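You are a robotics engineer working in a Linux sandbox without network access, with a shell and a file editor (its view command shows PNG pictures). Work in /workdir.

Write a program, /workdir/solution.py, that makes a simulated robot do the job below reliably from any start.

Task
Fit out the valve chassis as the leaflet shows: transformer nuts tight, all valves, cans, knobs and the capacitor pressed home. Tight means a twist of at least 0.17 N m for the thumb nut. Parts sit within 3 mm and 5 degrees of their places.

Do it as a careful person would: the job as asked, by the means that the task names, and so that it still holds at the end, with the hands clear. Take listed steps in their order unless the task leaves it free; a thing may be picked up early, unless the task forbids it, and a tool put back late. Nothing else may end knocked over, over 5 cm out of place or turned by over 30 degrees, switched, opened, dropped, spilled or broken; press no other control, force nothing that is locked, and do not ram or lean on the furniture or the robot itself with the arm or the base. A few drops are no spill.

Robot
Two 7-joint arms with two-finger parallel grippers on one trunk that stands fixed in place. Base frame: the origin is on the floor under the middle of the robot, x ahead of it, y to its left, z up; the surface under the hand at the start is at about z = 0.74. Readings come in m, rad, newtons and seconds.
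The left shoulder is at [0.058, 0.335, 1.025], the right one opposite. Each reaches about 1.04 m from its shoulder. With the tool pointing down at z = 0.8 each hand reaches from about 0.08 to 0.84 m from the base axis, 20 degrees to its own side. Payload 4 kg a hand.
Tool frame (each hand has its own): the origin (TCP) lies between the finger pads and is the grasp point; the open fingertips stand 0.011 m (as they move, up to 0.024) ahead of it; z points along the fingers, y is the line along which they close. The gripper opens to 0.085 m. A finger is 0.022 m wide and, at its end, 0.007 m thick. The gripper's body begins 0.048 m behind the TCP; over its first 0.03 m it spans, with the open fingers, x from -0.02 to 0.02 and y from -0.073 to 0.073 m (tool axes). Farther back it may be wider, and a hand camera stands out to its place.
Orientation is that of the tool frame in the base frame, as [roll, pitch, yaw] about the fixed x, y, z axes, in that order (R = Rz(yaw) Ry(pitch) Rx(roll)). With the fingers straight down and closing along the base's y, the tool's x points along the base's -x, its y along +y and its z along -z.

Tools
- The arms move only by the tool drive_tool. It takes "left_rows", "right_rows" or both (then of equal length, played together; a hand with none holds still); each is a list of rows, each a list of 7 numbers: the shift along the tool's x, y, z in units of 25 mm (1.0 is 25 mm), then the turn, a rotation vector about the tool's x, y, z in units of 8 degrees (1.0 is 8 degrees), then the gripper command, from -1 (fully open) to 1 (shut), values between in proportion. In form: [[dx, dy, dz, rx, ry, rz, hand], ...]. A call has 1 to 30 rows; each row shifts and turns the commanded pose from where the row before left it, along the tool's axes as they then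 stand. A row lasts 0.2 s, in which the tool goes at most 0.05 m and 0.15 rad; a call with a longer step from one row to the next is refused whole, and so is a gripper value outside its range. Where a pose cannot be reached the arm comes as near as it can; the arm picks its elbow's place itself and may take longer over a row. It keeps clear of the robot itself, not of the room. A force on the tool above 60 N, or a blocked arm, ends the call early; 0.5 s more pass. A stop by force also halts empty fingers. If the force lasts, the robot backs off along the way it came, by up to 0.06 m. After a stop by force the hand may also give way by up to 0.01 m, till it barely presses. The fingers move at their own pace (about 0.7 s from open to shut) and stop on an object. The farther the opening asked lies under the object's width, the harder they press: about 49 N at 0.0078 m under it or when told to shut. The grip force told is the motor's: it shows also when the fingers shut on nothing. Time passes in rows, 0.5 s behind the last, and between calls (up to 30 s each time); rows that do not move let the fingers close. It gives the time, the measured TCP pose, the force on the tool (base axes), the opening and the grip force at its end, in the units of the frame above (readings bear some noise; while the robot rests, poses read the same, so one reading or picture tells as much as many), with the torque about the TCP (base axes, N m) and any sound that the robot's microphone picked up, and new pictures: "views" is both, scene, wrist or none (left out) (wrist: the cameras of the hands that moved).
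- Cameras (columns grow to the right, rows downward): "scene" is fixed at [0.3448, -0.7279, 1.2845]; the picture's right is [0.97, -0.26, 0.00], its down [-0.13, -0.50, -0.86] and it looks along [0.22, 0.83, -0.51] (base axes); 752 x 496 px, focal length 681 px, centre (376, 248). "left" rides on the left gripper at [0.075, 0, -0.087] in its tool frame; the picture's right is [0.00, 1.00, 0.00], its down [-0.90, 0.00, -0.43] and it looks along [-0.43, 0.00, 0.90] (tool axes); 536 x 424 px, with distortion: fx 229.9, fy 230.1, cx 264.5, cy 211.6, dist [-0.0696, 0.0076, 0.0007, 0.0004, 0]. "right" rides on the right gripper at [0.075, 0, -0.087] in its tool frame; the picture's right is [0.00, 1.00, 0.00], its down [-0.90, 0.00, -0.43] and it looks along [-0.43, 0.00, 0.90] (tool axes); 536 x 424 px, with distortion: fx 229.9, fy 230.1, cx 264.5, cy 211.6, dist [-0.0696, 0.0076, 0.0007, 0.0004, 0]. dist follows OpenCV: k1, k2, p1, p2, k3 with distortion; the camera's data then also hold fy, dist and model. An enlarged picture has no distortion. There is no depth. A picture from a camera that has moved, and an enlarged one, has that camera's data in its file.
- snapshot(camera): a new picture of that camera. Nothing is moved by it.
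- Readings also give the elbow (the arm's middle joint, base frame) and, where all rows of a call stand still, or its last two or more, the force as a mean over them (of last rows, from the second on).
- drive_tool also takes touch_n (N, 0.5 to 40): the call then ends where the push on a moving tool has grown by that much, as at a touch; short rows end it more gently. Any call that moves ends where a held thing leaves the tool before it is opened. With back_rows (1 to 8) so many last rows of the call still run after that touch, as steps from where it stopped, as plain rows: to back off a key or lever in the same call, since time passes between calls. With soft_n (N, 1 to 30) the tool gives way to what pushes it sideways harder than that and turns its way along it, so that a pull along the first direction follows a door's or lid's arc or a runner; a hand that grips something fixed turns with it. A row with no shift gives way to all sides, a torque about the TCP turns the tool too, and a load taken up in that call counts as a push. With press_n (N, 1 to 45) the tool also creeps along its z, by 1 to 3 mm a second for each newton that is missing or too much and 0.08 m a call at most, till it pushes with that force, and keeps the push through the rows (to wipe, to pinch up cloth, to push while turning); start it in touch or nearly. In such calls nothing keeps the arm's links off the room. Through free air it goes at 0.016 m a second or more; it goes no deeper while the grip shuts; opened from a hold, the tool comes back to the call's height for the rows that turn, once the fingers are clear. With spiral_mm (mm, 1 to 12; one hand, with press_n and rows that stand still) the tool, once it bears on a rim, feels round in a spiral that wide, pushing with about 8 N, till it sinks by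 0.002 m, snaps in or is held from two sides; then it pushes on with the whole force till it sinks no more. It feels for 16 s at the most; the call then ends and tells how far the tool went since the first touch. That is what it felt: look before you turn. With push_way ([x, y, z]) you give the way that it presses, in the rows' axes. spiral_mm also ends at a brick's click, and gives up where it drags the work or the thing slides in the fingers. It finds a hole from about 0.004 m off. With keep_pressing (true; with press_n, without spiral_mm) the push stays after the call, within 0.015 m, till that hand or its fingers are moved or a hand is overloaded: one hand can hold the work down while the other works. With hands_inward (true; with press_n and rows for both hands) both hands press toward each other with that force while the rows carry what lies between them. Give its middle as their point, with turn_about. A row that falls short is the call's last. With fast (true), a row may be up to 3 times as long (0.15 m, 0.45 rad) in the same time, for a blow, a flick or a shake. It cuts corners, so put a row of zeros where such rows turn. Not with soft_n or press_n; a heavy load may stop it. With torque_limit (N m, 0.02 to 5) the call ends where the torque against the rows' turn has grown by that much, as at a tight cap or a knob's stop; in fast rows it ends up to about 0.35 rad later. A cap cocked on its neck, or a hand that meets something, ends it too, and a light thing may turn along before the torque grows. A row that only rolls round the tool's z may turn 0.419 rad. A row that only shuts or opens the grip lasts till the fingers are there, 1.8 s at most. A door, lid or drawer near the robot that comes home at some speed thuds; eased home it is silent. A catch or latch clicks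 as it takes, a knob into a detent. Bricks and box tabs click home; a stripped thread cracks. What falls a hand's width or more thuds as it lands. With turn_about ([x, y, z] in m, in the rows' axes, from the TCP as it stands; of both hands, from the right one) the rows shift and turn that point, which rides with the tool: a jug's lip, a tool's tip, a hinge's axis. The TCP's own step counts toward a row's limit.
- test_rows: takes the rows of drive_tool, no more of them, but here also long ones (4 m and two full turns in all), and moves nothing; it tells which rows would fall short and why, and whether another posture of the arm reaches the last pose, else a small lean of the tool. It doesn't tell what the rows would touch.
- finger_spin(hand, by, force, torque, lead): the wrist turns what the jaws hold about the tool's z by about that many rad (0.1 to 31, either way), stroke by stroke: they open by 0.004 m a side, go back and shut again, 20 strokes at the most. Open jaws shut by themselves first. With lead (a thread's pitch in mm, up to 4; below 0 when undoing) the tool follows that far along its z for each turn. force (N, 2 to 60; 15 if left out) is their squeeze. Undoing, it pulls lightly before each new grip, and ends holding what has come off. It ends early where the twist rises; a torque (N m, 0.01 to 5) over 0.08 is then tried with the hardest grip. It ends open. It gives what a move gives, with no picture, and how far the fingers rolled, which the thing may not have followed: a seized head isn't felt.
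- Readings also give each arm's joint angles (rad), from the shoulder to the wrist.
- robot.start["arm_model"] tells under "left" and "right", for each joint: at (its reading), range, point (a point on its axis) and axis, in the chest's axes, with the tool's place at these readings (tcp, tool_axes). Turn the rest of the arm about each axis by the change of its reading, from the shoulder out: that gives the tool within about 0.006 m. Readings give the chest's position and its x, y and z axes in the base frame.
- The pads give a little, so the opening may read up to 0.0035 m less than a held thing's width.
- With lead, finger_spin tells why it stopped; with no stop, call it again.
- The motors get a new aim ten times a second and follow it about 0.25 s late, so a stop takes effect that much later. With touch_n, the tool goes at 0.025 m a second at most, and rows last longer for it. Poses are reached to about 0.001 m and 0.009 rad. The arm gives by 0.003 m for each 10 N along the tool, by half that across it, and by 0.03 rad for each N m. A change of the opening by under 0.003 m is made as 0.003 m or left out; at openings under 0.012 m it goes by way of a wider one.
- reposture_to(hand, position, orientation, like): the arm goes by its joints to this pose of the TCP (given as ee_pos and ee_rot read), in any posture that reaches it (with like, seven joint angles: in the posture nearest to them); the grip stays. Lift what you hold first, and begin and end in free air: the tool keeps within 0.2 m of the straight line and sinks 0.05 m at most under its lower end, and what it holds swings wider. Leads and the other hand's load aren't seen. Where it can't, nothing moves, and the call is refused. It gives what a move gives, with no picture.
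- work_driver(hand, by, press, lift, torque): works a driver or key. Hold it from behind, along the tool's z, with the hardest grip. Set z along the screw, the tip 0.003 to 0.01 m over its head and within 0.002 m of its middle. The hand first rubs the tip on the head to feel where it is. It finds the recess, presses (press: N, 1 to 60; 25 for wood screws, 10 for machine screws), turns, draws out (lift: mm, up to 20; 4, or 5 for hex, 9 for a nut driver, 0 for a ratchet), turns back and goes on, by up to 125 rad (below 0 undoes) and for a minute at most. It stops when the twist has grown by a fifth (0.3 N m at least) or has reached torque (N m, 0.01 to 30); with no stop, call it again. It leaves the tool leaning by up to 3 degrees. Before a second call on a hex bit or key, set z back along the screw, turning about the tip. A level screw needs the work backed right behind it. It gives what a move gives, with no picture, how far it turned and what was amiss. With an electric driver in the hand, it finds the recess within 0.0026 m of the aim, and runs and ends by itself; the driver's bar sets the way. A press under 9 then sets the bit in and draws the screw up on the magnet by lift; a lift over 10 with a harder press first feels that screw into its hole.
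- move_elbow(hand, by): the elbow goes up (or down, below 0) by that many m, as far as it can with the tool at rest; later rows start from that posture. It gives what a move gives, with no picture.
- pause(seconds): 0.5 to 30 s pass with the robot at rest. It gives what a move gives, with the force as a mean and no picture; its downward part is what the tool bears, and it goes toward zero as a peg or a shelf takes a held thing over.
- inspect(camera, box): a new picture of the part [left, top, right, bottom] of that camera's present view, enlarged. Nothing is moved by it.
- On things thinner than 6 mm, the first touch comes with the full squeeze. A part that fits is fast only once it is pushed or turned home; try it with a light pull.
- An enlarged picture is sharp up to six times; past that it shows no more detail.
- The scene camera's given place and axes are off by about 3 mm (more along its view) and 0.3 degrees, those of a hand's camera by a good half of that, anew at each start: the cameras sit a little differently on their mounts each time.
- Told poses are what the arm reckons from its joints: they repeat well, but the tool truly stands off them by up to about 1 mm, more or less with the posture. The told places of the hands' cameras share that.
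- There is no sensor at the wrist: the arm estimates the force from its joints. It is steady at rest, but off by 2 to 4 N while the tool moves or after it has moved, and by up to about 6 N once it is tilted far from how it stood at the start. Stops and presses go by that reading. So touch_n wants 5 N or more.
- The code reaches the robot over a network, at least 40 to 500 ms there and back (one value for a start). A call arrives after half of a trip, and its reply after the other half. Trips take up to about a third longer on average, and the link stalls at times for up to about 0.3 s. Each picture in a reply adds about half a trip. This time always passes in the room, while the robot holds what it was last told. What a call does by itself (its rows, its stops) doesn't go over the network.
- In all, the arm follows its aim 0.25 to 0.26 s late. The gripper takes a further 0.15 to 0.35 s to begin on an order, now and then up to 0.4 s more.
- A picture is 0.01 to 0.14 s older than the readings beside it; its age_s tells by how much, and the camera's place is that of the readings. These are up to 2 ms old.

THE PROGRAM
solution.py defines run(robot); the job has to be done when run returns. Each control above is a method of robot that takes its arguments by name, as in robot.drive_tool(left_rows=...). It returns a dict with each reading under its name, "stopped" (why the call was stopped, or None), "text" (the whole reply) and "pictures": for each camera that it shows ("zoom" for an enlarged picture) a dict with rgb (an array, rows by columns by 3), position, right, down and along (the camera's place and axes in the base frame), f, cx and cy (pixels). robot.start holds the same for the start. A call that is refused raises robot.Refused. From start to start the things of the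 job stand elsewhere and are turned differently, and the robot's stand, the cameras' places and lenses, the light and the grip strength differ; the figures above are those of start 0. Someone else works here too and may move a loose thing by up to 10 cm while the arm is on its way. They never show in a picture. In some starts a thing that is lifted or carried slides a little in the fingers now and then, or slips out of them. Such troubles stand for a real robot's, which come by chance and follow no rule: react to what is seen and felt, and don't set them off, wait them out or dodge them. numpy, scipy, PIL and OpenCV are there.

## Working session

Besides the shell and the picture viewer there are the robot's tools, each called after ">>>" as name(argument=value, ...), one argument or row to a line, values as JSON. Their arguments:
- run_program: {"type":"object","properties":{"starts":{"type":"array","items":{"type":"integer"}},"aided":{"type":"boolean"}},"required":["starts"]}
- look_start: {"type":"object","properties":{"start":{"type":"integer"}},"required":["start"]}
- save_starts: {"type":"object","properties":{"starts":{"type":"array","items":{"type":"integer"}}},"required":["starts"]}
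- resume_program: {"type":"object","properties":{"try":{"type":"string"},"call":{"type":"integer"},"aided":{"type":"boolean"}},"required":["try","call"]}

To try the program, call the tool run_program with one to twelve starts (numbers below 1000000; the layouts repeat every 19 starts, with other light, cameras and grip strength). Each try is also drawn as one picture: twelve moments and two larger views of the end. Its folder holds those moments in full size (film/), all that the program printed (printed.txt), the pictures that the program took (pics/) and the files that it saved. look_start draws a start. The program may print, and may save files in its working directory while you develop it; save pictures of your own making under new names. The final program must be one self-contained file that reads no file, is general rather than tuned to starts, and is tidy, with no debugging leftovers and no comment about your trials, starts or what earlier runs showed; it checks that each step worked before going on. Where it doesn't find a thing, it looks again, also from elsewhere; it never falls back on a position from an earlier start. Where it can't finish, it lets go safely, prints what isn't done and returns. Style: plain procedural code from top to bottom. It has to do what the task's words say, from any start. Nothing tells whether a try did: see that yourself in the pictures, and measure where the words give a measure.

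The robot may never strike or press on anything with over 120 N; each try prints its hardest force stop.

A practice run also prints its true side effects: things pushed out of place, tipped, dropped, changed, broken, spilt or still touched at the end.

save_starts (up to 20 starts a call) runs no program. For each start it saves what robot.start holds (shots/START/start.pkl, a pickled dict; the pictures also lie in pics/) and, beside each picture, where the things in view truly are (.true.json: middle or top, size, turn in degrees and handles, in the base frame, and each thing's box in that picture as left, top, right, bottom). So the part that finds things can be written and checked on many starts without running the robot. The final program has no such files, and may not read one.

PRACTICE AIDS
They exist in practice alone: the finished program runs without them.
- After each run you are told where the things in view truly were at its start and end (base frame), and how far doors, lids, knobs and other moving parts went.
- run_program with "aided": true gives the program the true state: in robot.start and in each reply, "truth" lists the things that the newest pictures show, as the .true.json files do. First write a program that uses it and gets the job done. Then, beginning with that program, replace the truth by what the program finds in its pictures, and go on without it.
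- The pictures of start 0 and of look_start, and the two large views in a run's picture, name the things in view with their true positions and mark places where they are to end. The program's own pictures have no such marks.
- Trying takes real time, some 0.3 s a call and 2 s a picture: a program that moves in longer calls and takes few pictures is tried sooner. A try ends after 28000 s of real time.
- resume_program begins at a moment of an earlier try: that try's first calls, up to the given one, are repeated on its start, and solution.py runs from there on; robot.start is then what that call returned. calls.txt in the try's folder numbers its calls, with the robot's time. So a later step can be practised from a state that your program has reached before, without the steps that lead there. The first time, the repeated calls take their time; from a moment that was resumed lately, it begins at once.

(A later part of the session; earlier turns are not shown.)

```bash
cd /workdir; cat src/30_camera.py src/40_find.py
```

```text
# ---------------------------------------------------------------- pictures

def project(view, points):
    local = (np.asarray(points) - view.position) @ view.axes
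    return local[..., :2] / np.maximum(local[..., 2:], 0.01) * view.focal + view.centre


def back_project(view, pixels, height):
    """Where the rays through these pixels meet a level plane."""
    pixels = np.asarray(pixels, float)
    rays = np.concatenate([(pixels - view.centre) / view.focal, np.ones(pixels.shape[:-1] + (1,))], -1) @ view.axes.T
    return view.position + rays * ((height - view.position[2]) / rays[..., 2:])


def remount(view, mount):
    """Set a view's camera by the measured error of its mount."""
    view.position = view.told_position + view.told_axes @ mount[:3]
    view.axes = view.told_axes @ turn(mount[3:])
    return view


def make_view(picture, hand, mount):
    """A picture with its camera, its light evened out so that the bench mat has a standard green all over."""
    rgb = cv2.GaussianBlur(picture["rgb"].astype(np.float32), (0, 0), 0.7)
    sample = cv2.resize(rgb, None, fx=0.25, fy=0.25, interpolation=cv2.INTER_AREA)
    red, green, blue = np.moveaxis(sample, -1, 0)
    mat = (green > 1.35 * red) & (green > blue) & (blue > red) & (green > 35)
    light = np.tile(MAT.astype(np.float32), sample.shape[:2] + (1,))
    if mat.mean() > 0.04:
        blur = 0.25 * picture["f"] * 0.035 / (picture["position"][2] - TABLE)
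        weight = (cv2.erode(mat.astype(np.float32), np.ones((3, 3))) * (green / 140) ** 2)[..., None]
        usual = np.percentile(sample[mat], 70, axis=0)
        total = cv2.GaussianBlur(weight, (0, 0), blur)[..., None] + 0.02
        light = (cv2.GaussianBlur(sample * weight, (0, 0), blur) + 0.02 * usual) / total
    told = Rotation.from_matrix(np.column_stack([picture["right"], picture["down"], picture["along"]])).as_matrix()
    view = SimpleNamespace(hand=hand, image=features(rgb * cv2.resize(MAT / light, rgb.shape[1::-1])),
                           focal=picture["f"], centre=np.array([picture["cx"], picture["cy"]]) - 0.5,
                           told_position=np.array(picture["position"]), told_axes=told)
    return remount(view, mount)


def margin_in(view, points):
    """How many pixels inside the picture these points lie."""
    pixels = project(view, points)
    return np.minimum(pixels, np.array(view.image.shape[1::-1]) - 1 - pixels).min(-1)


def top_view(view, spot, half, scale):
    """The picture as if its camera looked straight down: at the height of `spot` it is a map of `scale` px/m."""
    def lens(camera):
        return np.array([[camera.focal, 0, camera.centre[0]], [0, camera.focal, camera.centre[1]], [0, 0, 1]])

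    size = 2 * np.round(np.broadcast_to(half, 2) * scale).astype(int) + 1
    top = SimpleNamespace(position=view.position, axes=HALF_TURN, focal=scale * (view.position[2] - spot[2]),
                          centre=size // 2 - (spot - view.position)[:2] * [scale, -scale])
    warp = lens(view) @ view.axes.T @ top.axes @ np.linalg.inv(lens(top))
    shrink = view.focal / top.focal
    source = cv2.GaussianBlur(view.image, (0, 0), 0.4 * shrink) if shrink > 1.5 else view.image
    flags = cv2.INTER_LINEAR | cv2.WARP_INVERSE_MAP
    top.image = cv2.warpPerspective(source, warp, size.tolist(), flags=flags)
    top.seen = cv2.warpPerspective(np.ones(source.shape[:2], np.float32), warp, size.tolist(), flags=flags) > 0.99
    return top


def draw(view, canvas, item):
    """Paint a thing as the camera would see it; the fourth channel marks its outline."""
    model = STANDING[item.kind] if item.kind in STANDING and not is_lying(item) else SHAPES[item.kind]
    pixels = np.round(8 * project(view, item.centre + model.points @ item.axes.T)).astype(np.int32)
    eye = (view.position - item.centre) @ item.axes[:, 2]
    distance = np.maximum(model.points[:, 0, 2] - eye, eye - model.points[:, -1, 2])
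    foot = item.centre[2] - half_height(item.kind, item.axes)
    seen_through = BACKDROPS[np.searchsorted([0.005, 0.03], foot - TABLE)]
    for i in np.argsort(-distance - (model.glass * SHAPES[item.kind].dome > 0), kind="stable"):
        colour = model.colours[i] + seen_through * [1, 1, model.glass[i], 0] * (model.glass[i] > 0)
        cv2.fillConvexPoly(canvas, cv2.convexHull(pixels[i]), colour.tolist(), shift=3)


def render(view, items):
    """What a top view would show of these things on the bare mat."""
    rows, columns = view.image.shape[:2]
    fine = SimpleNamespace(position=view.position, axes=view.axes, focal=2 * view.focal, centre=2 * view.centre + 0.5)
    canvas = np.zeros((2 * rows, 2 * columns, 4), np.float32)
    for item in sorted(items, key=lambda item: (item.kind in PARTS, -np.linalg.norm(item.centre - view.position))):
        draw(fine, canvas, item)
    return cv2.resize(canvas, (columns, rows), interpolation=cv2.INTER_AREA)


def template(top, item, border):
    """A thing alone as a top view would show it, and the pixel of that small picture's corner."""
    pixels = project(top, item.centre + SHAPES[item.kind].points.reshape(-1, 3) @ item.axes.T)
    corner = np.floor(pixels.min(0)).astype(int) - border
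    columns, rows = np.ceil(pixels.max(0)).astype(int) - corner + 1 + border
    window = SimpleNamespace(position=top.position, axes=top.axes, focal=top.focal, centre=top.centre - corner,
                             image=np.empty((rows, columns)))
    return render(window, [item]), corner


def set_background(top, items):
    """Prepare a top view for matching, given the things known to be there, whose shades and edges may be a bit off."""
    known = render(top, items)[..., :3].copy()
    surfaces = features([MAT, WOOD, ALUMINIUM, RACK_SIDE, CHASSIS_SIDE])
    mat, wood, *others = [np.abs(known - colour).sum(-1) < 0.01 for colour in surfaces]
    for plain in [top.seen & each for each in (wood, *others)]:
        if plain.sum() > 200:
            known[plain] += np.clip(np.median(top.image[plain] - known[plain], axis=0), -0.8, 0.8)
    image = np.where(top.seen[..., None], top.image, known)
    top.known, top.rest = known.copy(), ((image - known) ** 2).sum(-1)
    slack = int(np.ceil(0.001 * top.focal / (top.position[2] - TABLE)))
    for shift, axis in product((-slack, slack), (0, 1)) if items else ():
        beside = np.roll(known, shift, axis)
        rest = ((image - beside) ** 2).sum(-1)
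        better = rest < top.rest
        top.known[better], top.rest[better] = beside[better], rest[better]
    top.stack = np.dstack([2 * (image - top.known), (top.known ** 2 - image ** 2).sum(-1)])
    top.litter = np.where(mat | wood, top.rest, np.minimum(top.rest, 1.0))
    return top


def peak(scores):
    """Column and row of the best score, and the fraction of a pixel by which the true peak lies off them."""
    y, x = np.add(np.unravel_index(scores[1:-1, 1:-1].argmax(), np.subtract(scores.shape, 2)), 1)
    lines = scores[y, x - 1:x + 2], scores[y - 1:y + 2, x]
    return x, y, np.array([np.clip((a - c) / min(2 * (a - 2 * b + c), -1e-6), -0.5, 0.5) for a, b, c in lines])


def match(top, item, reach):
    """Slide a thing by up to `reach` to where it and a clean margin round it explain a top view best.

    Its fit is 1 at best, and 0 where it explains nothing."""
    scale = top.focal / (top.position[2] - item.centre[2])
    border, span = int(round(0.004 * scale)), int(np.ceil(reach * scale))
    picture, corner = template(top, item, border)
    rows, columns = picture.shape[:2]
    low = np.maximum(corner - span, 0)
    window = np.s_[low[1]:max(corner[1] + rows + span, 0), low[0]:max(corner[0] + columns + span, 0)]
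    found = thing(item.kind, item.centre, item.axes)
    if min(np.subtract(top.rest[window].shape, (rows, columns))) < 2:
        return found
    body = picture[..., 3]
    margin = cv2.dilate(body, cv2.getStructuringElement(cv2.MORPH_ELLIPSE, (2 * border + 1,) * 2)) - body
    scores = cv2.matchTemplate(top.stack[window], picture, cv2.TM_CCORR)
    scores -= cv2.matchTemplate(top.litter[window], margin, cv2.TM_CCORR)
    x, y, fraction = peak(scores)
    under = np.s_[low[1] + y:low[1] + y + rows, low[0] + x:low[0] + x + columns]
    contrast = picture[..., :3] - top.known[under] * picture[..., 3:]
    found.centre = back_project(top, project(top, item.centre) + low + (x, y) + fraction - corner, item.centre[2])
    found.fit = float(scores[y, x] / ((contrast ** 2).sum() + 1e-6))
    return found


# ---------------------------------------------------------------- finding things

def awkwardness(view, places):
    """Low for a camera that looks straight down on a place and has it well inside its picture."""
    aside, margin = np.linalg.norm((places - view.position)[..., :2], axis=-1), margin_in(view, places)
    return aside + np.maximum(55 - margin, 0) * 0.004 + (margin < 1)


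def bench_map(views, height, scale, known=()):
    """All pictures joined into one map at this height, each place taken from the camera nearest above it.

    It also tells how strange a place looks, beside the known things, to any camera near by, and to which."""
    middle, half = np.array([0.63, 0.08, height]), np.array([0.39, 0.74])
    whole = top_view(views[0], middle, half, scale)
    rows, columns = whole.seen.shape
    whole.position, whole.focal, whole.centre = middle + 100 * UP, 100 * scale, np.array([columns // 2, rows // 2])
    whole.places = back_project(whole, np.dstack(np.meshgrid(np.arange(columns), np.arange(rows))), height)
    whole.strange, whole.witness = np.zeros((rows, columns), np.float32), np.zeros((rows, columns), int)
    awkward = np.array([awkwardness(view, whole.places).astype(np.float32) for view in views])
    nearest, least = awkward.argmin(0), awkward.min(0)
    for i, view in enumerate(views):
        top = set_background(top_view(view, middle, half, scale), known)
        whole.image[nearest == i], whole.seen[nearest == i] = top.image[nearest == i], top.seen[nearest == i]
        stranger = (top.rest > whole.strange) & (awkward[i] < least + 0.05)
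        whole.strange[stranger], whole.witness[stranger] = top.rest[stranger], i
    return set_background(whole, [])


def best_of(items):
    return max(items, key=lambda item: item.fit)


def match_all(tops, item, reach):
    matches = [match(top, item, reach) for top in tops]
    found = thing(item.kind, np.mean([each.centre for each in matches], axis=0), item.axes)
    found.fit = np.mean([each.fit for each in matches])
    return found


def refine(tops, item, reach, steps=(8, 4, 2, 1)):
    """Shift and turn a thing, in ever smaller steps of degrees, till it fits these top views best."""
    best = match_all(tops, item, reach)
    for step in np.radians(steps):
        turned = [thing(best.kind, best.centre, yawed(angle) @ best.axes) for angle in (-step, step)]
        best = best_of([best] + [match_all(tops, each, 0.004) for each in turned])
    return best


def find_large(views, kind, top_height, known):
    """Look for the chassis or a rack all over the bench."""
    whole = set_background(bench_map(views, TABLE + top_height, 250), known)
    centre = [0.63, 0.08, TABLE + SHAPES[kind].length / 2]
    rough = [match(whole, thing(kind, centre, yawed(angle)), 0.8) for angle in np.radians(np.arange(0, 360, 7.2))]
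    rough.sort(key=lambda item: item.fit)
    fine = [set_background(bench_map(views, TABLE + top_height, 500), known)]
    return best_of([refine(fine, item, 0.012, (3, 1.5, 0.7, 0.4)) for item in rough[-3:]])


def find_bench(job, views):
    """The outline of the mat, which ends on the left at a wall, and the leaflet, which is known by its foot."""
    whole = bench_map(views, TABLE, 500, [job.chassis])
    red, blue, brightness = np.moveaxis(cv2.blur(whole.image, (3, 3)), -1, 0)
    green = whole.seen & (np.hypot(red, blue) < 0.6)
    mat = cv2.morphologyEx(green.astype(np.uint8), cv2.MORPH_OPEN, np.ones((9, 9))) > 0
    job.outline = cv2.convexHull(whole.places[mat][:, :2].astype(np.float32))
    job.wall = whole.places[mat.sum(1) > 0.4 * mat.sum(1).max(), 0, 1].max()
    white = whole.seen & (np.hypot(red - 1.7, blue - 0.3) < 0.6) & (brightness > -0.15)
    paper = (white & (whole.strange > 1.5) & (whole.places[..., 0] > 0.7)).astype(np.uint8)
    paper = cv2.morphologyEx(cv2.morphologyEx(paper, cv2.MORPH_OPEN, np.ones((9, 2))), cv2.MORPH_CLOSE, np.ones((5, 5)))
    front = whole.places[np.arange(len(paper)), paper.argmax(1)][paper.any(1)]
    job.furniture, most = [], 50
    for angle in np.radians(np.arange(-20, 20.1, 0.5)) if len(front) else ():
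        depth, along, _ = (front @ yawed(angle)).T
        in_line = np.abs(depth - depth[:, None]) < 0.004
        together = in_line & (np.abs(along - along[:, None] - LEAFLET_WIDTH / 2) < LEAFLET_WIDTH / 2 + 0.002)
        foot = front[together[together.sum(1).argmax()]]
        if len(foot) > most:
            job.furniture, most = [thing("leaflet", (foot[0] + foot[-1]) / 2, yawed(angle))], len(foot)


def on_bench(job, point):
    """Whether a point lies on the open mat, short of the clutter at its back."""
    leaflet = [solid for item in job.furniture if item.kind == "leaflet" for solid in solids_of(item)]
    inside = cv2.pointPolygonTest(job.outline, point[:2].tolist(), True)
    return point[0] < FAR_EDGE - 0.035 and inside > 0.004 and clearance(point[None], leaflet) > 0


def sight_landmarks(job, view, hiding, reach):
    """The chassis's landmarks that a picture shows, each with its pixel."""
    scale = min(2000, 1.2 * view.focal / (view.position[2] - TABLE - PLATE / 1000))
    top = top_view(view, spot_on(job.chassis, 0, 0, PLATE), 0.2, scale)
    weights = np.float32([0.3, 0.3, 1.0])
    image, expected = weights * top.image, weights * render(top, [job.chassis, *fitted_parts(job), *hiding])[..., :3]
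    half, span = int(0.018 * scale), int(reach * scale)
    sightings = []
    for mark in [mark for mark in LANDMARKS if all(place[:2] != mark[:2] for _, place in job.fitted)]:
        point = spot_on(job.chassis, *mark)
        pixel = project(top, point)
        u, v = np.round(pixel).astype(int)
        window = np.s_[v - half - span:v + half + span + 1, u - half - span:u + half + span + 1]
        patch = np.s_[v - half:v + half + 1, u - half:u + half + 1]
        if margin_in(top, point) > half + span + 1 and top.seen[patch][2:-2, 2:-2].all():
            scores = cv2.matchTemplate(image[window], expected[patch], cv2.TM_CCOEFF_NORMED)
            x, y, fraction = peak(scores)
            if scores[y, x] > 0.72 and scores[y, x] == scores.max():
                sightings.append((mark, project(view, back_project(top, pixel + (x, y) + fraction - span, point[2]))))
    return sightings


def fit_chassis(job, views, reach, hiding=(), calibrate=False):
    """Place the chassis by its landmarks and, if asked, measure how the cameras sit. Tells how many landmarks agree."""
    seen = [(view, sight_landmarks(job, view, hiding, reach)) for view in views]
    seen = [(view, *map(np.array, zip(*sightings))) for view, sightings in seen if sightings]
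    if sum(len(marks) for _, marks, _ in seen) < 2:
        return 0
    centre, axes, told = job.chassis.centre, job.chassis.axes, np.vstack([marks for _, marks, _ in seen])
    doubt = np.where(np.abs(told[:, 0]) == PLATE_SIZE[0] / 2, 0.001, 0.0005)

    def misses(guess):
        job.chassis.centre, job.chassis.axes = centre + [guess[0], guess[1], 0], yawed(guess[2]) @ axes
        if calibrate:
            job.mount = dict(zip(HANDS, guess[3:].reshape(2, 6)))
        found = [back_project(remount(view, job.mount[view.hand]), pixels, TABLE + marks[:, 2:] / 1000)
                 for view, marks, pixels in seen]
        return ((np.vstack(found) - spot_on(job.chassis, *told.T))[:, :2] / doubt[:, None]).ravel()

    spread = np.r_[0.002, 0.002, 0.005, ([0.002] * 3 + [0.003] * 3) * 2 * calibrate]
    start = np.r_[0, 0, 0, np.concatenate([job.mount[hand] for hand in HANDS])][:len(spread)]
    answer = least_squares(lambda guess: np.r_[misses(guess), guess / spread], start, x_scale=spread, loss="soft_l1").x
    agreeing = (np.hypot(*misses(answer).reshape(-1, 2).T) < 3).sum()
    for view in views:
        remount(view, job.mount[view.hand])
    return agreeing


def locate_chassis(job, views):
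    """Find the chassis in these pictures, where it was or anywhere else."""
    if not job.chassis or fit_chassis(job, views, 0.008) < 10:
        earlier, job.chassis = job.chassis, find_large(views, "chassis", PLATE / 1000, [])
        if fit_chassis(job, views, 0.008) < 6:
            job.chassis = earlier
            raise Trouble("the chassis is not to be seen")


def fitted_parts(job):
    return [thing(kind, spot_on(job.chassis, *place), job.chassis.axes) for kind, place in job.fitted]


def fixtures(job):
    return [job.chassis, *job.furniture, *fitted_parts(job)] if job.chassis else []


def floor_at(job, point):
    """The height of what a part rests on here: the bench, a rack, the chassis's plate or the transformer on it."""
    boxes = [solids_of(item)[0] for item in fixtures(job) if item.kind in SIZES]
    return max([TABLE] + [centre[2] + half[2] for centre, axes, half in boxes
                          if (np.abs((point - centre) @ axes) < half)[:2].all()])


def on_chassis(job, part):
    return floor_at(job, part.centre) > TABLE + 0.03


def is_lying(part):
    return abs(part.axes[2, 2]) < 0.5


def has_heading(part):
    return is_lying(part) or part.kind == "transformer"


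def capsized(part):
    return part.kind in FLAT_PARTS and part.axes[2, 2] < 0.5


def flipped(part):
    return thing(part.kind, part.centre, part.axes @ HALF_TURN)


def swap_ends(can):
    """Take a can's other end for its base. Its body stays where it is, so its pins go to that end."""
    can.centre, can.axes = can.centre + can.axes[:, 2] * 0.0065 * (SHAPES[can.kind].pins > 0), can.axes @ HALF_TURN


def resting_turns(kind):
    """The turns in which a part can rest. Of a lying can's two ends either may be its base."""
    model, on_side = SHAPES[kind], turn([0, np.pi / 2, 0])
    on_end = [np.eye(3)] + [HALF_TURN] * (not model.dome)
    yaws = [yawed(angle) for angle in np.radians(np.arange(0, 360, 18))]
    if kind == "transformer":
        return ([yaw @ axes for axes in on_end for yaw in yaws[:10]]
                + [yaw @ axes for axes in (on_side, on_side @ yawed(np.pi / 2)) for yaw in yaws])
    return on_end + [yaw @ on_side for yaw in yaws[:20 if model.dome or kind == "nut" else 10]]


def resting_poses(job, kind, view, place):
    """The ways in which a part seen toward this place may be resting: on the bench, a rack or the chassis."""
    pixel, poses = project(view, place), []
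    for floor, pins_at in ((0.0, 0.0), (0.015, 0.0085), (0.045, 0.051), (0.082, 0.082)):
        if not floor or abs(floor_at(job, back_project(view, pixel, TABLE + floor + 0.012)) - TABLE - floor) < 0.001:
            for axes in resting_turns(kind):
                base = pins_at if SHAPES[kind].pins and axes[2, 2] > 0.5 else floor
                poses.append(thing(kind, back_project(view, pixel, TABLE + base + half_height(kind, axes)), axes))
    return poses


def overlap(a, b):
    """Whether two parts would take up the same room."""
    core = a.centre + np.linspace(-0.33, 0.33, 7)[:, None] * SHAPES[a.kind].length * a.axes[:, 2]
    return clearance(core, solids_of(b)) < 0.5 * SHAPES[a.kind].radius


def views_of(views, part, known, most, scale, half=0.09):
    """Top views round a part, from the cameras nearest above it that see it past the known things."""
    neighbours = [item for item in known if item.kind in PARTS and np.linalg.norm(item.centre - part.centre) < 0.12]
    solids, ray = [solid for item in neighbours for solid in solids_of(item)], np.linspace(0.02, 0.1, 9)[:, None]
    near = sorted(views, key=lambda view: awkwardness(view, part.centre))[:most + 1]
    near = near[:1] + [view for view in near[1:] if margin_in(view, part.centre) >= 50]
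    clear = [view for view in near if clearance(part.centre + ray * unit(view.position - part.centre), solids) > 0]
    return [set_background(top_view(view, part.centre, half, scale), known) for view in (clear or near)[:most]]


def brightness_at(view, points):
    pixels = project(view, points).astype(np.float32)
    return cv2.remap(view.image[..., 2], pixels[..., 0], pixels[..., 1], cv2.INTER_LINEAR)


def base_shows(view, can):
    """Whether the end of a lying can that is taken for its base shows thin bright pins, or a dark opening."""
    model, axis = SHAPES[can.kind], can.axes[:, 2]
    across = can.centre - axis * model.length / 2 + np.linspace(-0.012, 0.012, 61)[:, None] * np.cross(UP, axis)
    if not model.pins:
        return brightness_at(view, across[16:-16] + np.linspace(-0.005, 0.005, 7)[:, None, None] * UP).mean() < -1.85
    profile = brightness_at(view, across + np.linspace(0.0015, 0.006, 10)[:, None, None] * axis).mean(0, keepdims=True)
    return cv2.morphologyEx(profile, cv2.MORPH_TOPHAT, np.ones((1, 7)))[0, 7:-7].max() > 0.2


def top_shows(view, can):
    """Whether a can on end has its top up: the capacitor's isn't blue, and the others have a ring round a dark spot."""
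    face = top_view(view, can.centre + UP * SHAPES[can.kind].length / 2, 0.0115, 2000).image
    if can.kind == "capacitor":
        return np.median(face[13:-13, 13:-13, 1]) < 1.45
    shade = cv2.blur(face @ np.float32([0.3, 0, 1]), (5, 5))
    ring = np.abs(np.hypot(*np.indices((23, 23)) - 11) - 11) < 0.6
    return (cv2.erode(shade, np.uint8(ring)) - shade)[13:-13, 13:-13].max() > 0.33


def collar_shows(view, nut):
    """Whether more than a narrow hole breaks the even face of a nut that stands on end."""
    face = top_view(view, nut.centre + 0.008 * UP, 0.0095, 4000).image
    face = face[np.hypot(*np.indices(face.shape[:2]) - len(face) // 2) <= len(face) // 2]
    return (np.linalg.norm((face - np.median(face, axis=0)) * [0.2, 0.2, 1], axis=1) > 0.3).mean() > 0.15


def wafer_brightness(view, valve):
    """How bright a lying valve is all across, just above its pins, where the pale wafer should be."""
    model, axis, angles = SHAPES[valve.kind], valve.axes[:, 2], np.linspace(-0.7, 0.7, 15)
    facing = tool_axes(view.position - valve.centre, axis).T[:2]
    arc = model.radius * np.column_stack([np.cos(angles), np.sin(angles)]) @ facing
    arcs = valve.centre + (np.linspace(0.005, 0.012, 15)[:, None, None] - model.length / 2) * axis + arc
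    return min(np.convolve(np.percentile(brightness_at(view, arcs), 25, axis=1), np.ones(5) / 5, "valid").max(), 0.3)


def right_way_round(views, known, part):
    """A lying valve, or a can or nut on end that is seen from above, with its base where the pictures show it."""
    view = min(views, key=lambda view: awkwardness(view, part.centre))
    if part.kind in (*CANS, "nut") and not is_lying(part) and unit(view.position - part.centre)[2] > 0.65:
        upright = top_shows(view, part) if part.kind in CANS else not collar_shows(view, part)
        return thing(part.kind, part.centre, np.eye(3) if upright else HALF_TURN)
    if not is_lying(part) or not SHAPES[part.kind].dome:
        return part
    top, = views_of([view], part, known, 1, 1400)
    ways = [match(top, way, 0.008) for way in (part, flipped(part))]
    return max(ways, key=lambda way: way.fit + 0.3 * wafer_brightness(view, way))


def right_way_up(view, known, part):
    """A flat part resting in the way that fits the picture best; in a tie, as it was thought to."""
    foot, pixel = part.centre[2] - half_height(part.kind, part.axes), project(view, part.centre)
    coarse, fine = (views_of([view], part, known, 1, scale, 0.07) for scale in (600, 2000))
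    ways = [thing(part.kind, back_project(view, pixel, foot + half_height(part.kind, axes)), axes)
            for axes in resting_turns(part.kind)]
    ways = [best_of([match_all(coarse, way, 0.012) for way in group])
            for _, group in groupby(ways, lambda way: np.round(way.axes[2]).tolist())]
    ways += [flipped(way) for way in ways if is_lying(way)]
    ways = [refine(fine, way, 0.005, (6, 3, 1.5) if has_heading(way) else ()) for way in ways]
    best = max(ways, key=lambda way: way.fit + 0.01 * (way.axes[:, 2] @ part.axes[:, 2] > 0.7))
    return part if part.kind == "nut" and not is_lying(best) and not is_lying(part) else best


def merit(part):
    """A match's fit beside what is usual for its kind, less a doubt where it rests in an unlikely way."""
    doubt = 0.05 * capsized(part) if part.kind in FLAT_PARTS else 0.15 * (not is_lying(part))
    return part.fit / USUAL_FIT.get(part.kind, 0.85) - doubt


def rests_soundly(job, part):
    """Whether a part's lowest point is at the height of what lies under it."""
    foot = part.centre[2] - half_height(part.kind, part.axes)
    return on_bench(job, part.centre) and abs(foot - floor_at(job, part.centre)) < 0.01


def candidates_at(job, views, view, place, kinds, known):
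    """The likeliest parts, of these kinds, to be what a picture shows at a place."""
    top = set_background(top_view(view, place, 0.11, 330), known)
    rough = []
    for kind in kinds:
        matches = [match(top, pose, SHAPES[kind].length / 3 + 0.01) for pose in resting_poses(job, kind, view, place)]
        matches = sorted((part for part in matches if part.fit > 0.1), key=merit, reverse=True)
        for lying in (True, False):
            rough += islice((part for part in matches if is_lying(part) == lying and rests_soundly(job, part)), 1)
    return [refine(views_of(views, part, known, 2, 700), part, 0.006, (6, 3)) for part in sorted(rough, key=merit)[-4:]]


def likeliest_set(candidates, credits, wanted):
    """The candidates of the highest credit in all that neither overlap nor outnumber their kind."""
    if not candidates:
        return []
    clashes = [np.isin(range(len(candidates)), (i, j)) for (i, a), (j, b) in combinations(enumerate(candidates), 2)
               if np.linalg.norm(a.centre - b.centre) < 0.07 and (overlap(a, b) or overlap(b, a))]
    kinds = [[part.kind == kind for part in candidates] for kind in wanted]
    limits = np.array(kinds + clashes, float), 0, [*wanted.values()] + [1] * len(clashes)
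    chosen = milp(-np.array(credits), integrality=1, bounds=(0, 1), constraints=limits).x
    return [part for part, taken in zip(candidates, chosen) if taken > 0.5]


def times_missed(job, part):
    """How often a part of this kind was looked for here in vain."""
    return sum(ghost.kind == part.kind and overlap(part, ghost) for ghost in job.ghosts)


def credit_of(job, part):
    """How far a matched part is to be believed."""
    caps_a_valve = part.kind == "screening can" and part.axes[2, 2] > 0.5
    if any(overlap(part, other) and not (caps_a_valve and other.kind == "small valve") for other in fitted_parts(job)):
        return -1.0
    by_clutter = part.centre[0] > FAR_EDGE - 0.05
    return merit(part) - 0.15 * times_missed(job, part) - 0.1 * on_chassis(job, part) - 0.25 * by_clutter


def strange_spots(job, views, known, least):
    """The spots on the bench that the known things leave unexplained, each with the picture that shows it."""
    whole = bench_map(views, TABLE + 0.012, 500, known)
    blobs = cv2.GaussianBlur(cv2.erode(np.minimum(whole.strange, 5), np.ones((3, 3))), (0, 0), 3)
    seeds = (blobs == cv2.dilate(blobs, np.ones((13, 13)))) & (blobs > least)
    return [(views[i], place) for i, place in zip(whole.witness[seeds], whole.places[seeds]) if on_bench(job, place)]


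def find_parts(job, views):
    """The loose parts: ever fainter spots are tried against each kind of which too few are found beyond doubt."""
    def others(part):
        return fixtures(job) + [other for other in found if other is not part]

    wanted = {kind: SHAPES[kind].count - sum(fitted == kind for fitted, _ in job.fitted) for kind in PARTS}
    found, tried = [], [refine(views_of(views, part, fixtures(job), 2, 700), part, 0.004, (3,)) for part in job.loose]
    for faintest, least in ((0.7, 0.55), (0.4, 0.4), (0.1, 0.25)):
        sure = [part for part in found if credit_of(job, part) > 0.72]
        missing = [kind for kind in PARTS if sum(part.kind == kind for part in sure) < wanted[kind]]
        if not missing:
            break
        for view, place in strange_spots(job, views, fixtures(job) + sure, faintest):
            tried += candidates_at(job, views, view, place, missing, fixtures(job) + sure)
        for _ in range(2):
            likely = [part for part in tried if credit_of(job, part) > least]
            found = likeliest_set(likely, [credit_of(job, part) - 0.9 * least for part in likely], wanted)
            for part in found:
                part.fit = min(part.fit, match_all(views_of(views, part, others(part), 2, 700), part, 0.004).fit + 0.15)
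    for i, part in enumerate(found):
        tops = views_of(views, part, others(part), 2, 1200)
        found[i] = refine(tops, right_way_round(views, others(part), part), 0.004, (3, 1.5))
    return found
```

```bash
cd /workdir; cat src/50_look.py src/60_plan.py
```

```text
# ---------------------------------------------------------------- looking

def look(job, hand, point, zoom=2.0):
    """An enlarged picture round a point."""
    position, axes = pose_of(job, hand)
    local = ((point - position) @ axes - CAMERA_AT) @ CAMERA_AXES
    half = np.round(PICTURE_SIZE / 2 / zoom)
    middle = np.round(np.clip(local[:2] / local[2] * FOCAL + PICTURE_SIZE / 2, half, PICTURE_SIZE - half))
    reply = job.robot.inspect(camera=hand, box=np.r_[middle - half, middle + half].astype(int).tolist())
    return make_view(reply["pictures"]["zoom"], hand, job.mount[hand])


def viewpoint(hand, spot, distance, roll=0.0):
    """A pose from which the hand's camera sees a spot past the fingers, as nearly from above as the arm allows."""
    outward = unit((spot - SHOULDER[hand]) * [1, 1, 0])
    poses = []
    for lean in np.radians([0, -7, 7, -14, 14, 21, 28, 35]):
        axes = turn(lean * np.cross(outward, UP)) @ tool_axes(yawed(roll) @ outward, -UP)
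        poses.append((spot - axes @ (distance * unit([-0.12, 0, 1]) + CAMERA_AT), axes))
    return min(poses, key=lambda pose: max(strain(hand, pose), 0.8))


def sweep(job):
    """Pictures of the whole bench, taken with both hands, from other spots each time."""
    ahead, aside = [(0, 0), (0.04, -0.06), (-0.03, 0.04)][job.sweeps % 3]
    job.sweeps += 1
    views = []
    for i, y in enumerate((0.55, 0.35, 0.15)):
        for x in (0.42, 0.62, 0.82)[::(-1) ** i]:
            spots = {"left": np.array([x + ahead, min(y + aside, 0.55), TABLE]),
                     "right": np.array([x + ahead, y + aside - 0.6, TABLE])}
            travel(job, {hand: viewpoint(hand, spots[hand], 0.36) for hand in HANDS}, LOOK_SLACK)
            views += [look(job, hand, spots[hand]) for hand in HANDS]
    return views


def calibration_views(job):
    """The chassis seen by each hand with its wrist rolled both ways, which shows how the camera sits."""
    views = []
    for hand in HANDS:
        spots = [spot_on(job.chassis, x, 0, PLATE) for x in (-40, 40)]
        spot = min(spots, key=lambda spot: np.linalg.norm(spot - SHOULDER[hand]))
        for roll in (1.9, -1.9):
            send(job, hand, viewpoint(hand, spot, 0.27, roll), LOOK_SLACK)
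            views.append(look(job, hand, spot))
    return views


def survey(job):
    """Find the chassis, what stands round it and all loose parts anew."""
    job.opening = dict.fromkeys(HANDS, 0.06)
    views = sweep(job)
    locate_chassis(job, views)
    find_bench(job, views)
    if not job.calibrated:
        views += calibration_views(job)
        for reach in (0.008, 0.003):
            job.calibrated = fit_chassis(job, views, reach, calibrate=True) > 15
    for kind in RACK_HOLES:
        found = find_large(views, kind, SHAPES[kind].length, fixtures(job))
        if found.fit > 0.5:
            tops = views_of(views, found, fixtures(job), 3, 900, 0.14)
            job.furniture.append(refine(tops, found, 0.006, (1, 0.5, 0.25)))
    job.loose = find_parts(job, views)


def find_chassis_again(job, hand):
    """Look with the free hand all round the place where the chassis was last seen."""
    spots = [spot_on(job.chassis, x, 0, PLATE) for x in (-110, 0, 110)]
    views = []
    for spot in spots:
        send(job, hand, viewpoint(hand, spot, 0.36), LOOK_SLACK)
        views.append(look(job, hand, spot))
    locate_chassis(job, views)


def look_closely(job, hand, part):
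    """Check a part from near by, and correct its place and its turn. Gives the picture."""
    view = look(job, hand, part.centre)
    known = fixtures(job) + [other for other in job.loose if other is not part]
    tops = views_of([view], part, known, 1, 1500)
    found = refine(tops, part, 0.015, (9, 5, 3, 1.5, 0.7) if has_heading(part) else ())
    if part.kind in FLAT_PARTS:
        found = right_way_up(view, known, found)
    in_place = np.linalg.norm(found.centre - part.centre) < 0.006
    if found.fit < (0.3 if in_place else 0.45) - 0.12 * on_chassis(job, part) - 0.08 * times_missed(job, part):
        job.ghosts.append(part)
        raise Trouble(f"the {part.kind} is no longer where it was")
    found = refine(tops, right_way_round([view], known, found), 0.005, (1.5, 0.7) if has_heading(found) else ())
    part.centre, part.axes = found.centre, found.axes
    return view


def look_at_end(job, hand, can):
    """Find out which end of a lying can or flat part is its base, by a slanting look at the end that shows best."""
    model, solids, options = SHAPES[can.kind], obstacles(job, can), []
    for way, aside in product((can, flipped(can)), (0, -0.3, 0.3, -0.6, 0.6)):
        axis = way.axes[:, 2]
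        sight, end = unit(0.5 * axis + aside * np.cross(UP, axis) - UP), can.centre - axis * model.length / 2
        hidden = max(0.008 - clearance(end - np.linspace(0.002, 0.15, 30)[:, None] * sight, solids), 0)
        for angle, back in product(np.radians(np.arange(0, 360, 30)), (0.15, 0.45)):
            axes = tool_axes(heading(angle), sight) @ turn([0, back, 0])
            pose = end - 0.24 * sight - axes @ CAMERA_AT, axes
            cost = 10 * strain(hand, pose) ** 4 + 1000 * hidden + abs(aside) + apart(job.aim[hand], pose)[1]
            options.append((cost, pose, way))
    options.sort(key=lambda option: option[0])
    _, pose, way = next((option for option in options if room_at(solids, [option[1]], FULL_OPEN) > 0.02), options[0])
    can.axes = way.axes
    send(job, hand, pose, LOOK_SLACK)
    view = look_closely(job, hand, can)
    if can.kind in CANS and not base_shows(view, can):
        swap_ends(can)


# ---------------------------------------------------------------- choosing grasps

def hold_of(part, pose):
    """A part's place in the frame of the tool that takes it. The jaws centre it and turn it square to themselves."""
    position, axes = pose
    own = axes.T @ part.axes
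    if part.kind != "transformer" and abs(own[1, 2]) < 0.5:
        own = tool_axes(np.cross([0, 1, 0], own[:, 2]), own[:, 2])
    across = own[:, np.abs(own[1]).argmax()]
    squaring = turn(swing(across, np.round(across[1]) * np.array([0, 1, 0])))
    return thing(part.kind, (part.centre - position) @ axes * [1, 0, 1], squaring @ own)


def carrying(hold, centre, axes):
    """The tool pose that puts a held part at this place."""
    tool = axes @ hold.axes.T
    return centre - tool @ hold.centre, tool


def carried(hold, pose):
    return thing(hold.kind, pose[0] + pose[1] @ hold.centre, pose[1] @ hold.axes)


def tipped(hold):
    """How a held part stands when the tool leans as far as it may toward righting it."""
    leaning = [tool_axes(heading(0), -UP) @ turn([0, lean, 0]) @ hold.axes for lean in (-np.pi / 4, np.pi / 4)]
    return max(leaning, key=lambda axes: axes[2, 2])


def grip_lines(part):
    """Where the jaws can close on a part: a cost, the point between them, their direction and the width there."""
    model, axis = SHAPES[part.kind], part.axes[:, 2]
    if part.kind == "transformer":
        return [(2.0 * (half > 0.03), part.centre, sign * way, 2 * half)
                for half, way in zip(solids_of(part)[0][2], part.axes.T) if abs(way[2]) < 0.5 for sign in (1, -1)]
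    if not is_lying(part):
        point = part.centre + UP * (model.length / 2 - model.dome - 0.003)
        return [(0.0, point, heading(angle), 2 * model.radius) for angle in np.radians(np.arange(0, 360, 20))]
    across = np.cross(UP, axis)
    near_base = model.length / 2 if part.kind in FLAT_PARTS else max(model.length - model.dome - 0.041, 0.01)
    places = [(0.0, near_base), (0.7, near_base + 0.007), (1.0, max(near_base - 0.012, 0.009)),
              (1.2, model.length / 2), (1.5, model.length - model.dome - 0.008)]
    lines = [(cost, part.centre + (place - model.length / 2) * axis, sign * across, 2 * model.radius)
             for (cost, place), sign in product(places, (1, -1))]
    if model.length < FULL_OPEN - 0.008:
        for aside, skew, sign in product((0, -0.004, 0.004, -0.007, 0.007), (0, -0.2, 0.2), (1, -1)):
            cost = 3.0 + 200 * abs(aside) + 8 * abs(skew)
            lines.append((cost, part.centre + aside * across, sign * yawed(skew) @ axis, model.length))
    return lines


def grasps(job, part):
    """The ways to take a part that keep the fingertips off what it rests on, the plainest first."""
    floor, ways = floor_at(job, part.centre), []
    for cost, point, closing, width in grip_lines(part):
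        round_across = is_lying(part) and part.kind != "transformer" and abs(closing @ part.axes[:, 2]) < 0.5
        rolls = (0, -12, 12, -22, 22) if round_across else (0,)
        upright = tool_axes(np.cross(UP, closing), -UP)
        for roll, pitch, slack in product(rolls, (0, -15, 15, -30, 30, -45, 45), (0.014, 0.007)):
            axes = upright @ turn([np.radians(roll), 0, 0]) @ turn([0, np.radians(pitch), 0])
            opening = min(width + slack, FULL_OPEN)
            droop = 0.011 * abs(axes[2, 0]) + (opening / 2 + 0.008) * abs(axes[2, 1])
            deep = min((point[2] - floor - 0.0015 - droop) / -axes[2, 2], 0.015 if is_lying(part) else 0.022)
            for depth, shallow in ((deep, 0.0), (0.004 if is_lying(part) else 0.6 * deep, 1.0)):
                if 0.003 <= depth <= deep:
                    pose = point + axes[:, 2] * (depth - tip_ahead(width)), axes
                    failures = sum(alike(pose, failed, 0.006, 0.15) for failed in job.failed_grasps)
                    total = cost + abs(pitch) / 25 + abs(roll) / 8 + shallow + (slack < 0.01) + 3 * failures
                    ways.append(SimpleNamespace(cost=total, pose=pose, opening=opening, width=width))
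    return sorted(ways, key=lambda way: way.cost)


def crowding(room):
    return np.inf if room < 0.0015 else 4 * max(0.0, 1 - room / 0.006)


def effort(job, hand, *poses):
    """A cost for poses near the arm's limits, or near one that it has failed to reach."""
    load = strain(hand, *poses)
    failures = sum(alike(pose, goal, 0.05, 0.3) for pose in poses for goal in job.unreached)
    return np.inf if load > 1 else 2 * load + 2 * (load > 0.96) + 3 * failures


def overreach(hand, pose, kind):
    """A cost for holding a part so far out that the arm would sag under it."""
    return 150 * apart(pose, within_reach(hand, pose, kind))[0]


def hover_rise(job, kind, place):
    """How far above its place a part has to be to pass over all that stands on the chassis."""
    highest = max([91] + [z + 500 * SHAPES[other].length for other, (_, _, z) in job.fitted])
    return (highest + 16 - place[2]) / 1000 + SHAPES[kind].length / 2


def best_placing(job, hand, hold, place):
    """The best turn, about the upright, in which a held part can be brought home; and its cost."""
    best = np.inf, None
    if hold.axes[2, 2] > (-0.999 if hold.kind == "nut" else -0.85 if hold.kind == "transformer" else -0.88):
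        return best
    solids, rise = obstacles(job), hover_rise(job, hold.kind, place)
    opening = 2 * SHAPES[hold.kind].radius + 0.008 if abs(hold.axes[1, 1]) < 0.5 or hold.kind != "transformer" else 0.08
    for angle in np.radians(np.arange(0, 360, 180 if hold.kind == "transformer" else 15)):
        pose = carrying(hold, spot_on(job.chassis, *place), job.chassis.axes @ yawed(angle))
        above = shifted(pose, (rise - 0.01) * UP)
        cost = effort(job, hand, pose, above) + overreach(hand, above, hold.kind) + 0.2 * abs(posture(hand, pose)[2])
        if cost < best[0]:
            lowest = shifted(pose, 0.006 * UP) if hold.kind == "nut" else pose
            cost += crowding(clearance(hand_points(lowest, opening), solids) - 0.001)
            best = min(best, (cost, angle), key=lambda option: option[0])
    return best


def best_receiving(job, hand, kind, taken, place):
    """The best hold from above, on a part whose lower `taken` metres lie in the other hand; and its cost."""
    model, best = SHAPES[kind], (np.inf, None)
    shaft, pads = model.length - model.dome, UP * (tip_ahead(2 * model.radius) - 0.008)
    for lean, grip in product(np.radians([0, -8, 8, -16, 16, -24, 24]), (0.026, 0.018)):
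        tips = max(shaft - grip, taken + 0.011 * abs(np.sin(lean)))
        held = shaft - tips
        cost = 10 * abs(lean) + 120 * (0.026 - held)
        if cost < best[0] and held > 0.008:
            axes = turn([0, np.pi + lean, 0])
            hold = thing(kind, pads + axes[:, 2] * (model.length / 2 - tips - 0.008), axes)
            best = min(best, (cost + best_placing(job, hand, hold, place)[0], hold), key=lambda option: option[0])
    return best


def onward(job, hand, hold, place, memo):
    """What can follow a grasp: its cost, and the hold for the other hand if the part is to be handed over."""
    slope, model = hold.axes[2, 2], SHAPES[hold.kind]
    if hold.kind not in FLAT_PARTS and -0.05 < slope < 0.75 and abs(hold.axes[1, 2]) < 0.5:
        crossing = model.length / 2 - hold.centre[0] / hold.axes[0, 2]
        key = hand, round(crossing + 0.015 + 0.01 * slope, 3)
        if key not in memo:
            memo[key] = best_receiving(job, OTHER[hand], hold.kind, key[1], place)
        return 1 + memo[key][0], memo[key][1]
    key = hand, *np.round(hold.centre, 3), *np.round(hold.axes.ravel(), 2)
    if key not in memo:
        memo[key] = best_placing(job, hand, hold, place)[0]
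    return memo[key], None


def solids_round(job, part):
    """The solids near a part, but for the one that it rests on."""
    floor = floor_at(job, part.centre)
    return [solid for solid in obstacles(job, part)
            if clearance(part.centre[None], [solid]) < 0.25 and abs(solid[0][2] + solid[2][-1] - floor) > 0.001]


def plan_pick(job, part, place):
    """The best hand and grasp for a part. Where none leads on to `place`, the part is to be put aside first."""
    solids, best, memo = solids_round(job, part), SimpleNamespace(cost=np.inf), {}
    for way in grasps(job, part):
        for hand in HANDS if way.cost < best.cost else ():
            hover, lifted = backed_off(way.pose, 0.065), shifted(way.pose, 0.025 * UP)
            distance, angle = apart(job.aim[hand], hover)
            cost = way.cost + effort(job, hand, way.pose, hover, lifted) + overreach(hand, lifted, part.kind)
            cost += min(8 * distance + 4 * angle, 1.0) + 0.1 * angle
            if cost < best.cost:
                hold = hold_of(part, way.pose)
                further, receiving = onward(job, hand, hold, place, memo) if place else (np.inf, None)
                cost += min(further, DETOUR) + (10 - 10 * tipped(hold)[2, 2] if capsized(part) else 0)
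            if cost < best.cost:
                cost += crowding(clearance(hand_points(way.pose, way.opening), solids))
            if cost < best.cost:
                best = SimpleNamespace(cost=cost, part=part, hand=hand, way=way, hover=hover, hold=hold,
                                       receiving=receiving, aside=further > DETOUR)
    return best


def plan_nudge(job, part):
    """A hand, a pose with its shut fingertips on top of a part, and the shift that gives the part most room."""
    model, solids = SHAPES[part.kind], solids_round(job, part)
    core = part.centre + np.linspace(-0.4, 0.4, 5)[:, None] * model.length * part.axes[:, 2]
    shifts = [0.035 * heading(angle) for angle in np.radians(np.arange(0, 360, 15))]
    shift = max(shifts, key=lambda shift: sum(clearance(core + share * shift, solids) for share in (0.15, 0.4, 0.8)))
    top, options = part.centre + UP * half_height(part.kind, part.axes), []
    for hand, angle, pitch in product(HANDS, np.radians(np.arange(0, 360, 20)), np.radians([0, -20, 20, -40, 40])):
        axes = tool_axes(heading(angle), -UP) @ turn([0, pitch, 0])
        pose = top - axes @ lowest_tip(axes), axes
        poses = [pose, shifted(pose, shift), shifted(pose, 0.06 * UP)]
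        cost = effort(job, hand, *poses) + 3 * abs(pitch) + abs(unit(shift) @ axes[:, 1])
        options.append((cost + crowding(room_at(solids, poses, 0.0)) if cost < np.inf else cost, hand, pose))
    cost, hand, pose = min(options, key=lambda option: option[0])
    if cost == np.inf:
        raise Trouble(f"the fingers can't get at the {part.kind}")
    return hand, pose, shift


def plan_handover(job, giver, receiving):
    """Poses for both hands, in a V low over the free bench, and the pose from which the taking hand comes in."""
    hold, taker, solids, options = job.hold[giver], OTHER[giver], obstacles(job), []
    rise = np.pi / 4 - np.arcsin(hold.axes[2, 2]) / 2
    pointing = np.array([0, SIDE[taker] * np.cos(rise), np.sin(rise)])
    axes = tool_axes(np.cross([1.0, 0, 0], pointing), pointing)
    opening, beyond_top = 2 * SHAPES[hold.kind].radius + 0.028, (SHAPES[hold.kind].dome + 0.05) * pointing
    for x, y, z in product((0.37, 0.43, 0.49, 0.55, 0.61), np.arange(-0.35, 0.31, 0.05), (0.82, 0.86, 0.9, 0.95)):
        centre = np.array([x, y, z])
        giving = min((carrying(hold, centre, axes @ yawed(angle)) for angle in (0, np.pi)),
                     key=lambda pose: pose[1][2, 2])
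        taking = max((carrying(receiving, centre, axes @ yawed(angle)) for angle in (np.pi / 2, -np.pi / 2)),
                     key=lambda pose: pose[1][0, 0])
        off_chassis = clearance(np.array([[x, y, TABLE + 0.01]]), solids_of(job.chassis)[:1])
        cost = effort(job, giver, giving) + effort(job, taker, taking, shifted(taking, beyond_top)) + 10 * z
        cost += 25 * max(0.1 - off_chassis, 0) + 10 * max(0.43 - x, 0) + 2 * np.linalg.norm(centre - job.aim[giver][0])
        options.append((cost, giving, taking))
    for cost, giving, taking in sorted(options, key=lambda option: option[0]):
        waiting = shifted(taking, beyond_top)
        if cost < np.inf and room_at(solids, [giving, backed_off(giving, 0.06), taking, waiting], opening) > 0.02:
            return giving, taking, waiting
    raise Trouble("there is no room to hand the part over")


def plan_aside(job, hand, pickers):
    """A pose that sets the held part down in the open, in easy reach of one of the `pickers`."""
    hold, solids, options = job.hold[hand], obstacles(job), []
    height, size = TABLE + half_height(hold.kind, hold.rest), np.linalg.norm(SHAPES[hold.kind].points, axis=2).max()
    for x, y in product(np.arange(0.34, 0.72, 0.03), np.arange(-0.42, 0.55, 0.03)):
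        centre = np.array([x, y, height])
        free = clearance(np.array([[x, y, TABLE + 0.01]]), solids) - size
        stretch = min(abs(np.linalg.norm((centre - SHOULDER[picker])[:2]) - 0.51) for picker in pickers)
        cost = 100 * max(0.05 - free, 0) + 100 * max(stretch - 0.15, 0) + 2 * np.linalg.norm(centre - job.aim[hand][0])
        for angle in np.radians(np.arange(0, 360, 45)) if free > 0.015 else ():
            pose = carrying(hold, centre, yawed(angle) @ hold.rest)
            turning = 0.2 * apart(job.aim[hand], pose)[1]
            options.append((cost + effort(job, hand, pose, shifted(pose, 0.05 * UP)) + turning, pose))
    opening = min(job.now[hand + "_width"] + 0.014, FULL_OPEN)
    for cost, pose in sorted(options, key=lambda option: option[0]):
        if cost < np.inf and clearance(hand_points(pose, opening), solids) > 0.008:
            return pose
    raise Trouble("there is no room to put the part down")


def pickers_for(job, kind, place):
    """The hands that can take a part from a handy spot and get it to its place."""
    if kind in FLAT_PARTS:
        axes = turn([0, np.pi, 0]) @ yawed(np.pi / 2 * (kind == "transformer"))
        hold = thing(kind, UP * (0.0255 - SHAPES[kind].length / 2), axes)
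        costs = {hand: best_placing(job, hand, hold, place)[0] for hand in HANDS}
    else:
        costs = {hand: best_receiving(job, OTHER[hand], kind, 0.025, place)[0] for hand in HANDS}
    return [hand for hand in HANDS if costs[hand] <= min(costs.values()) + 2]
```

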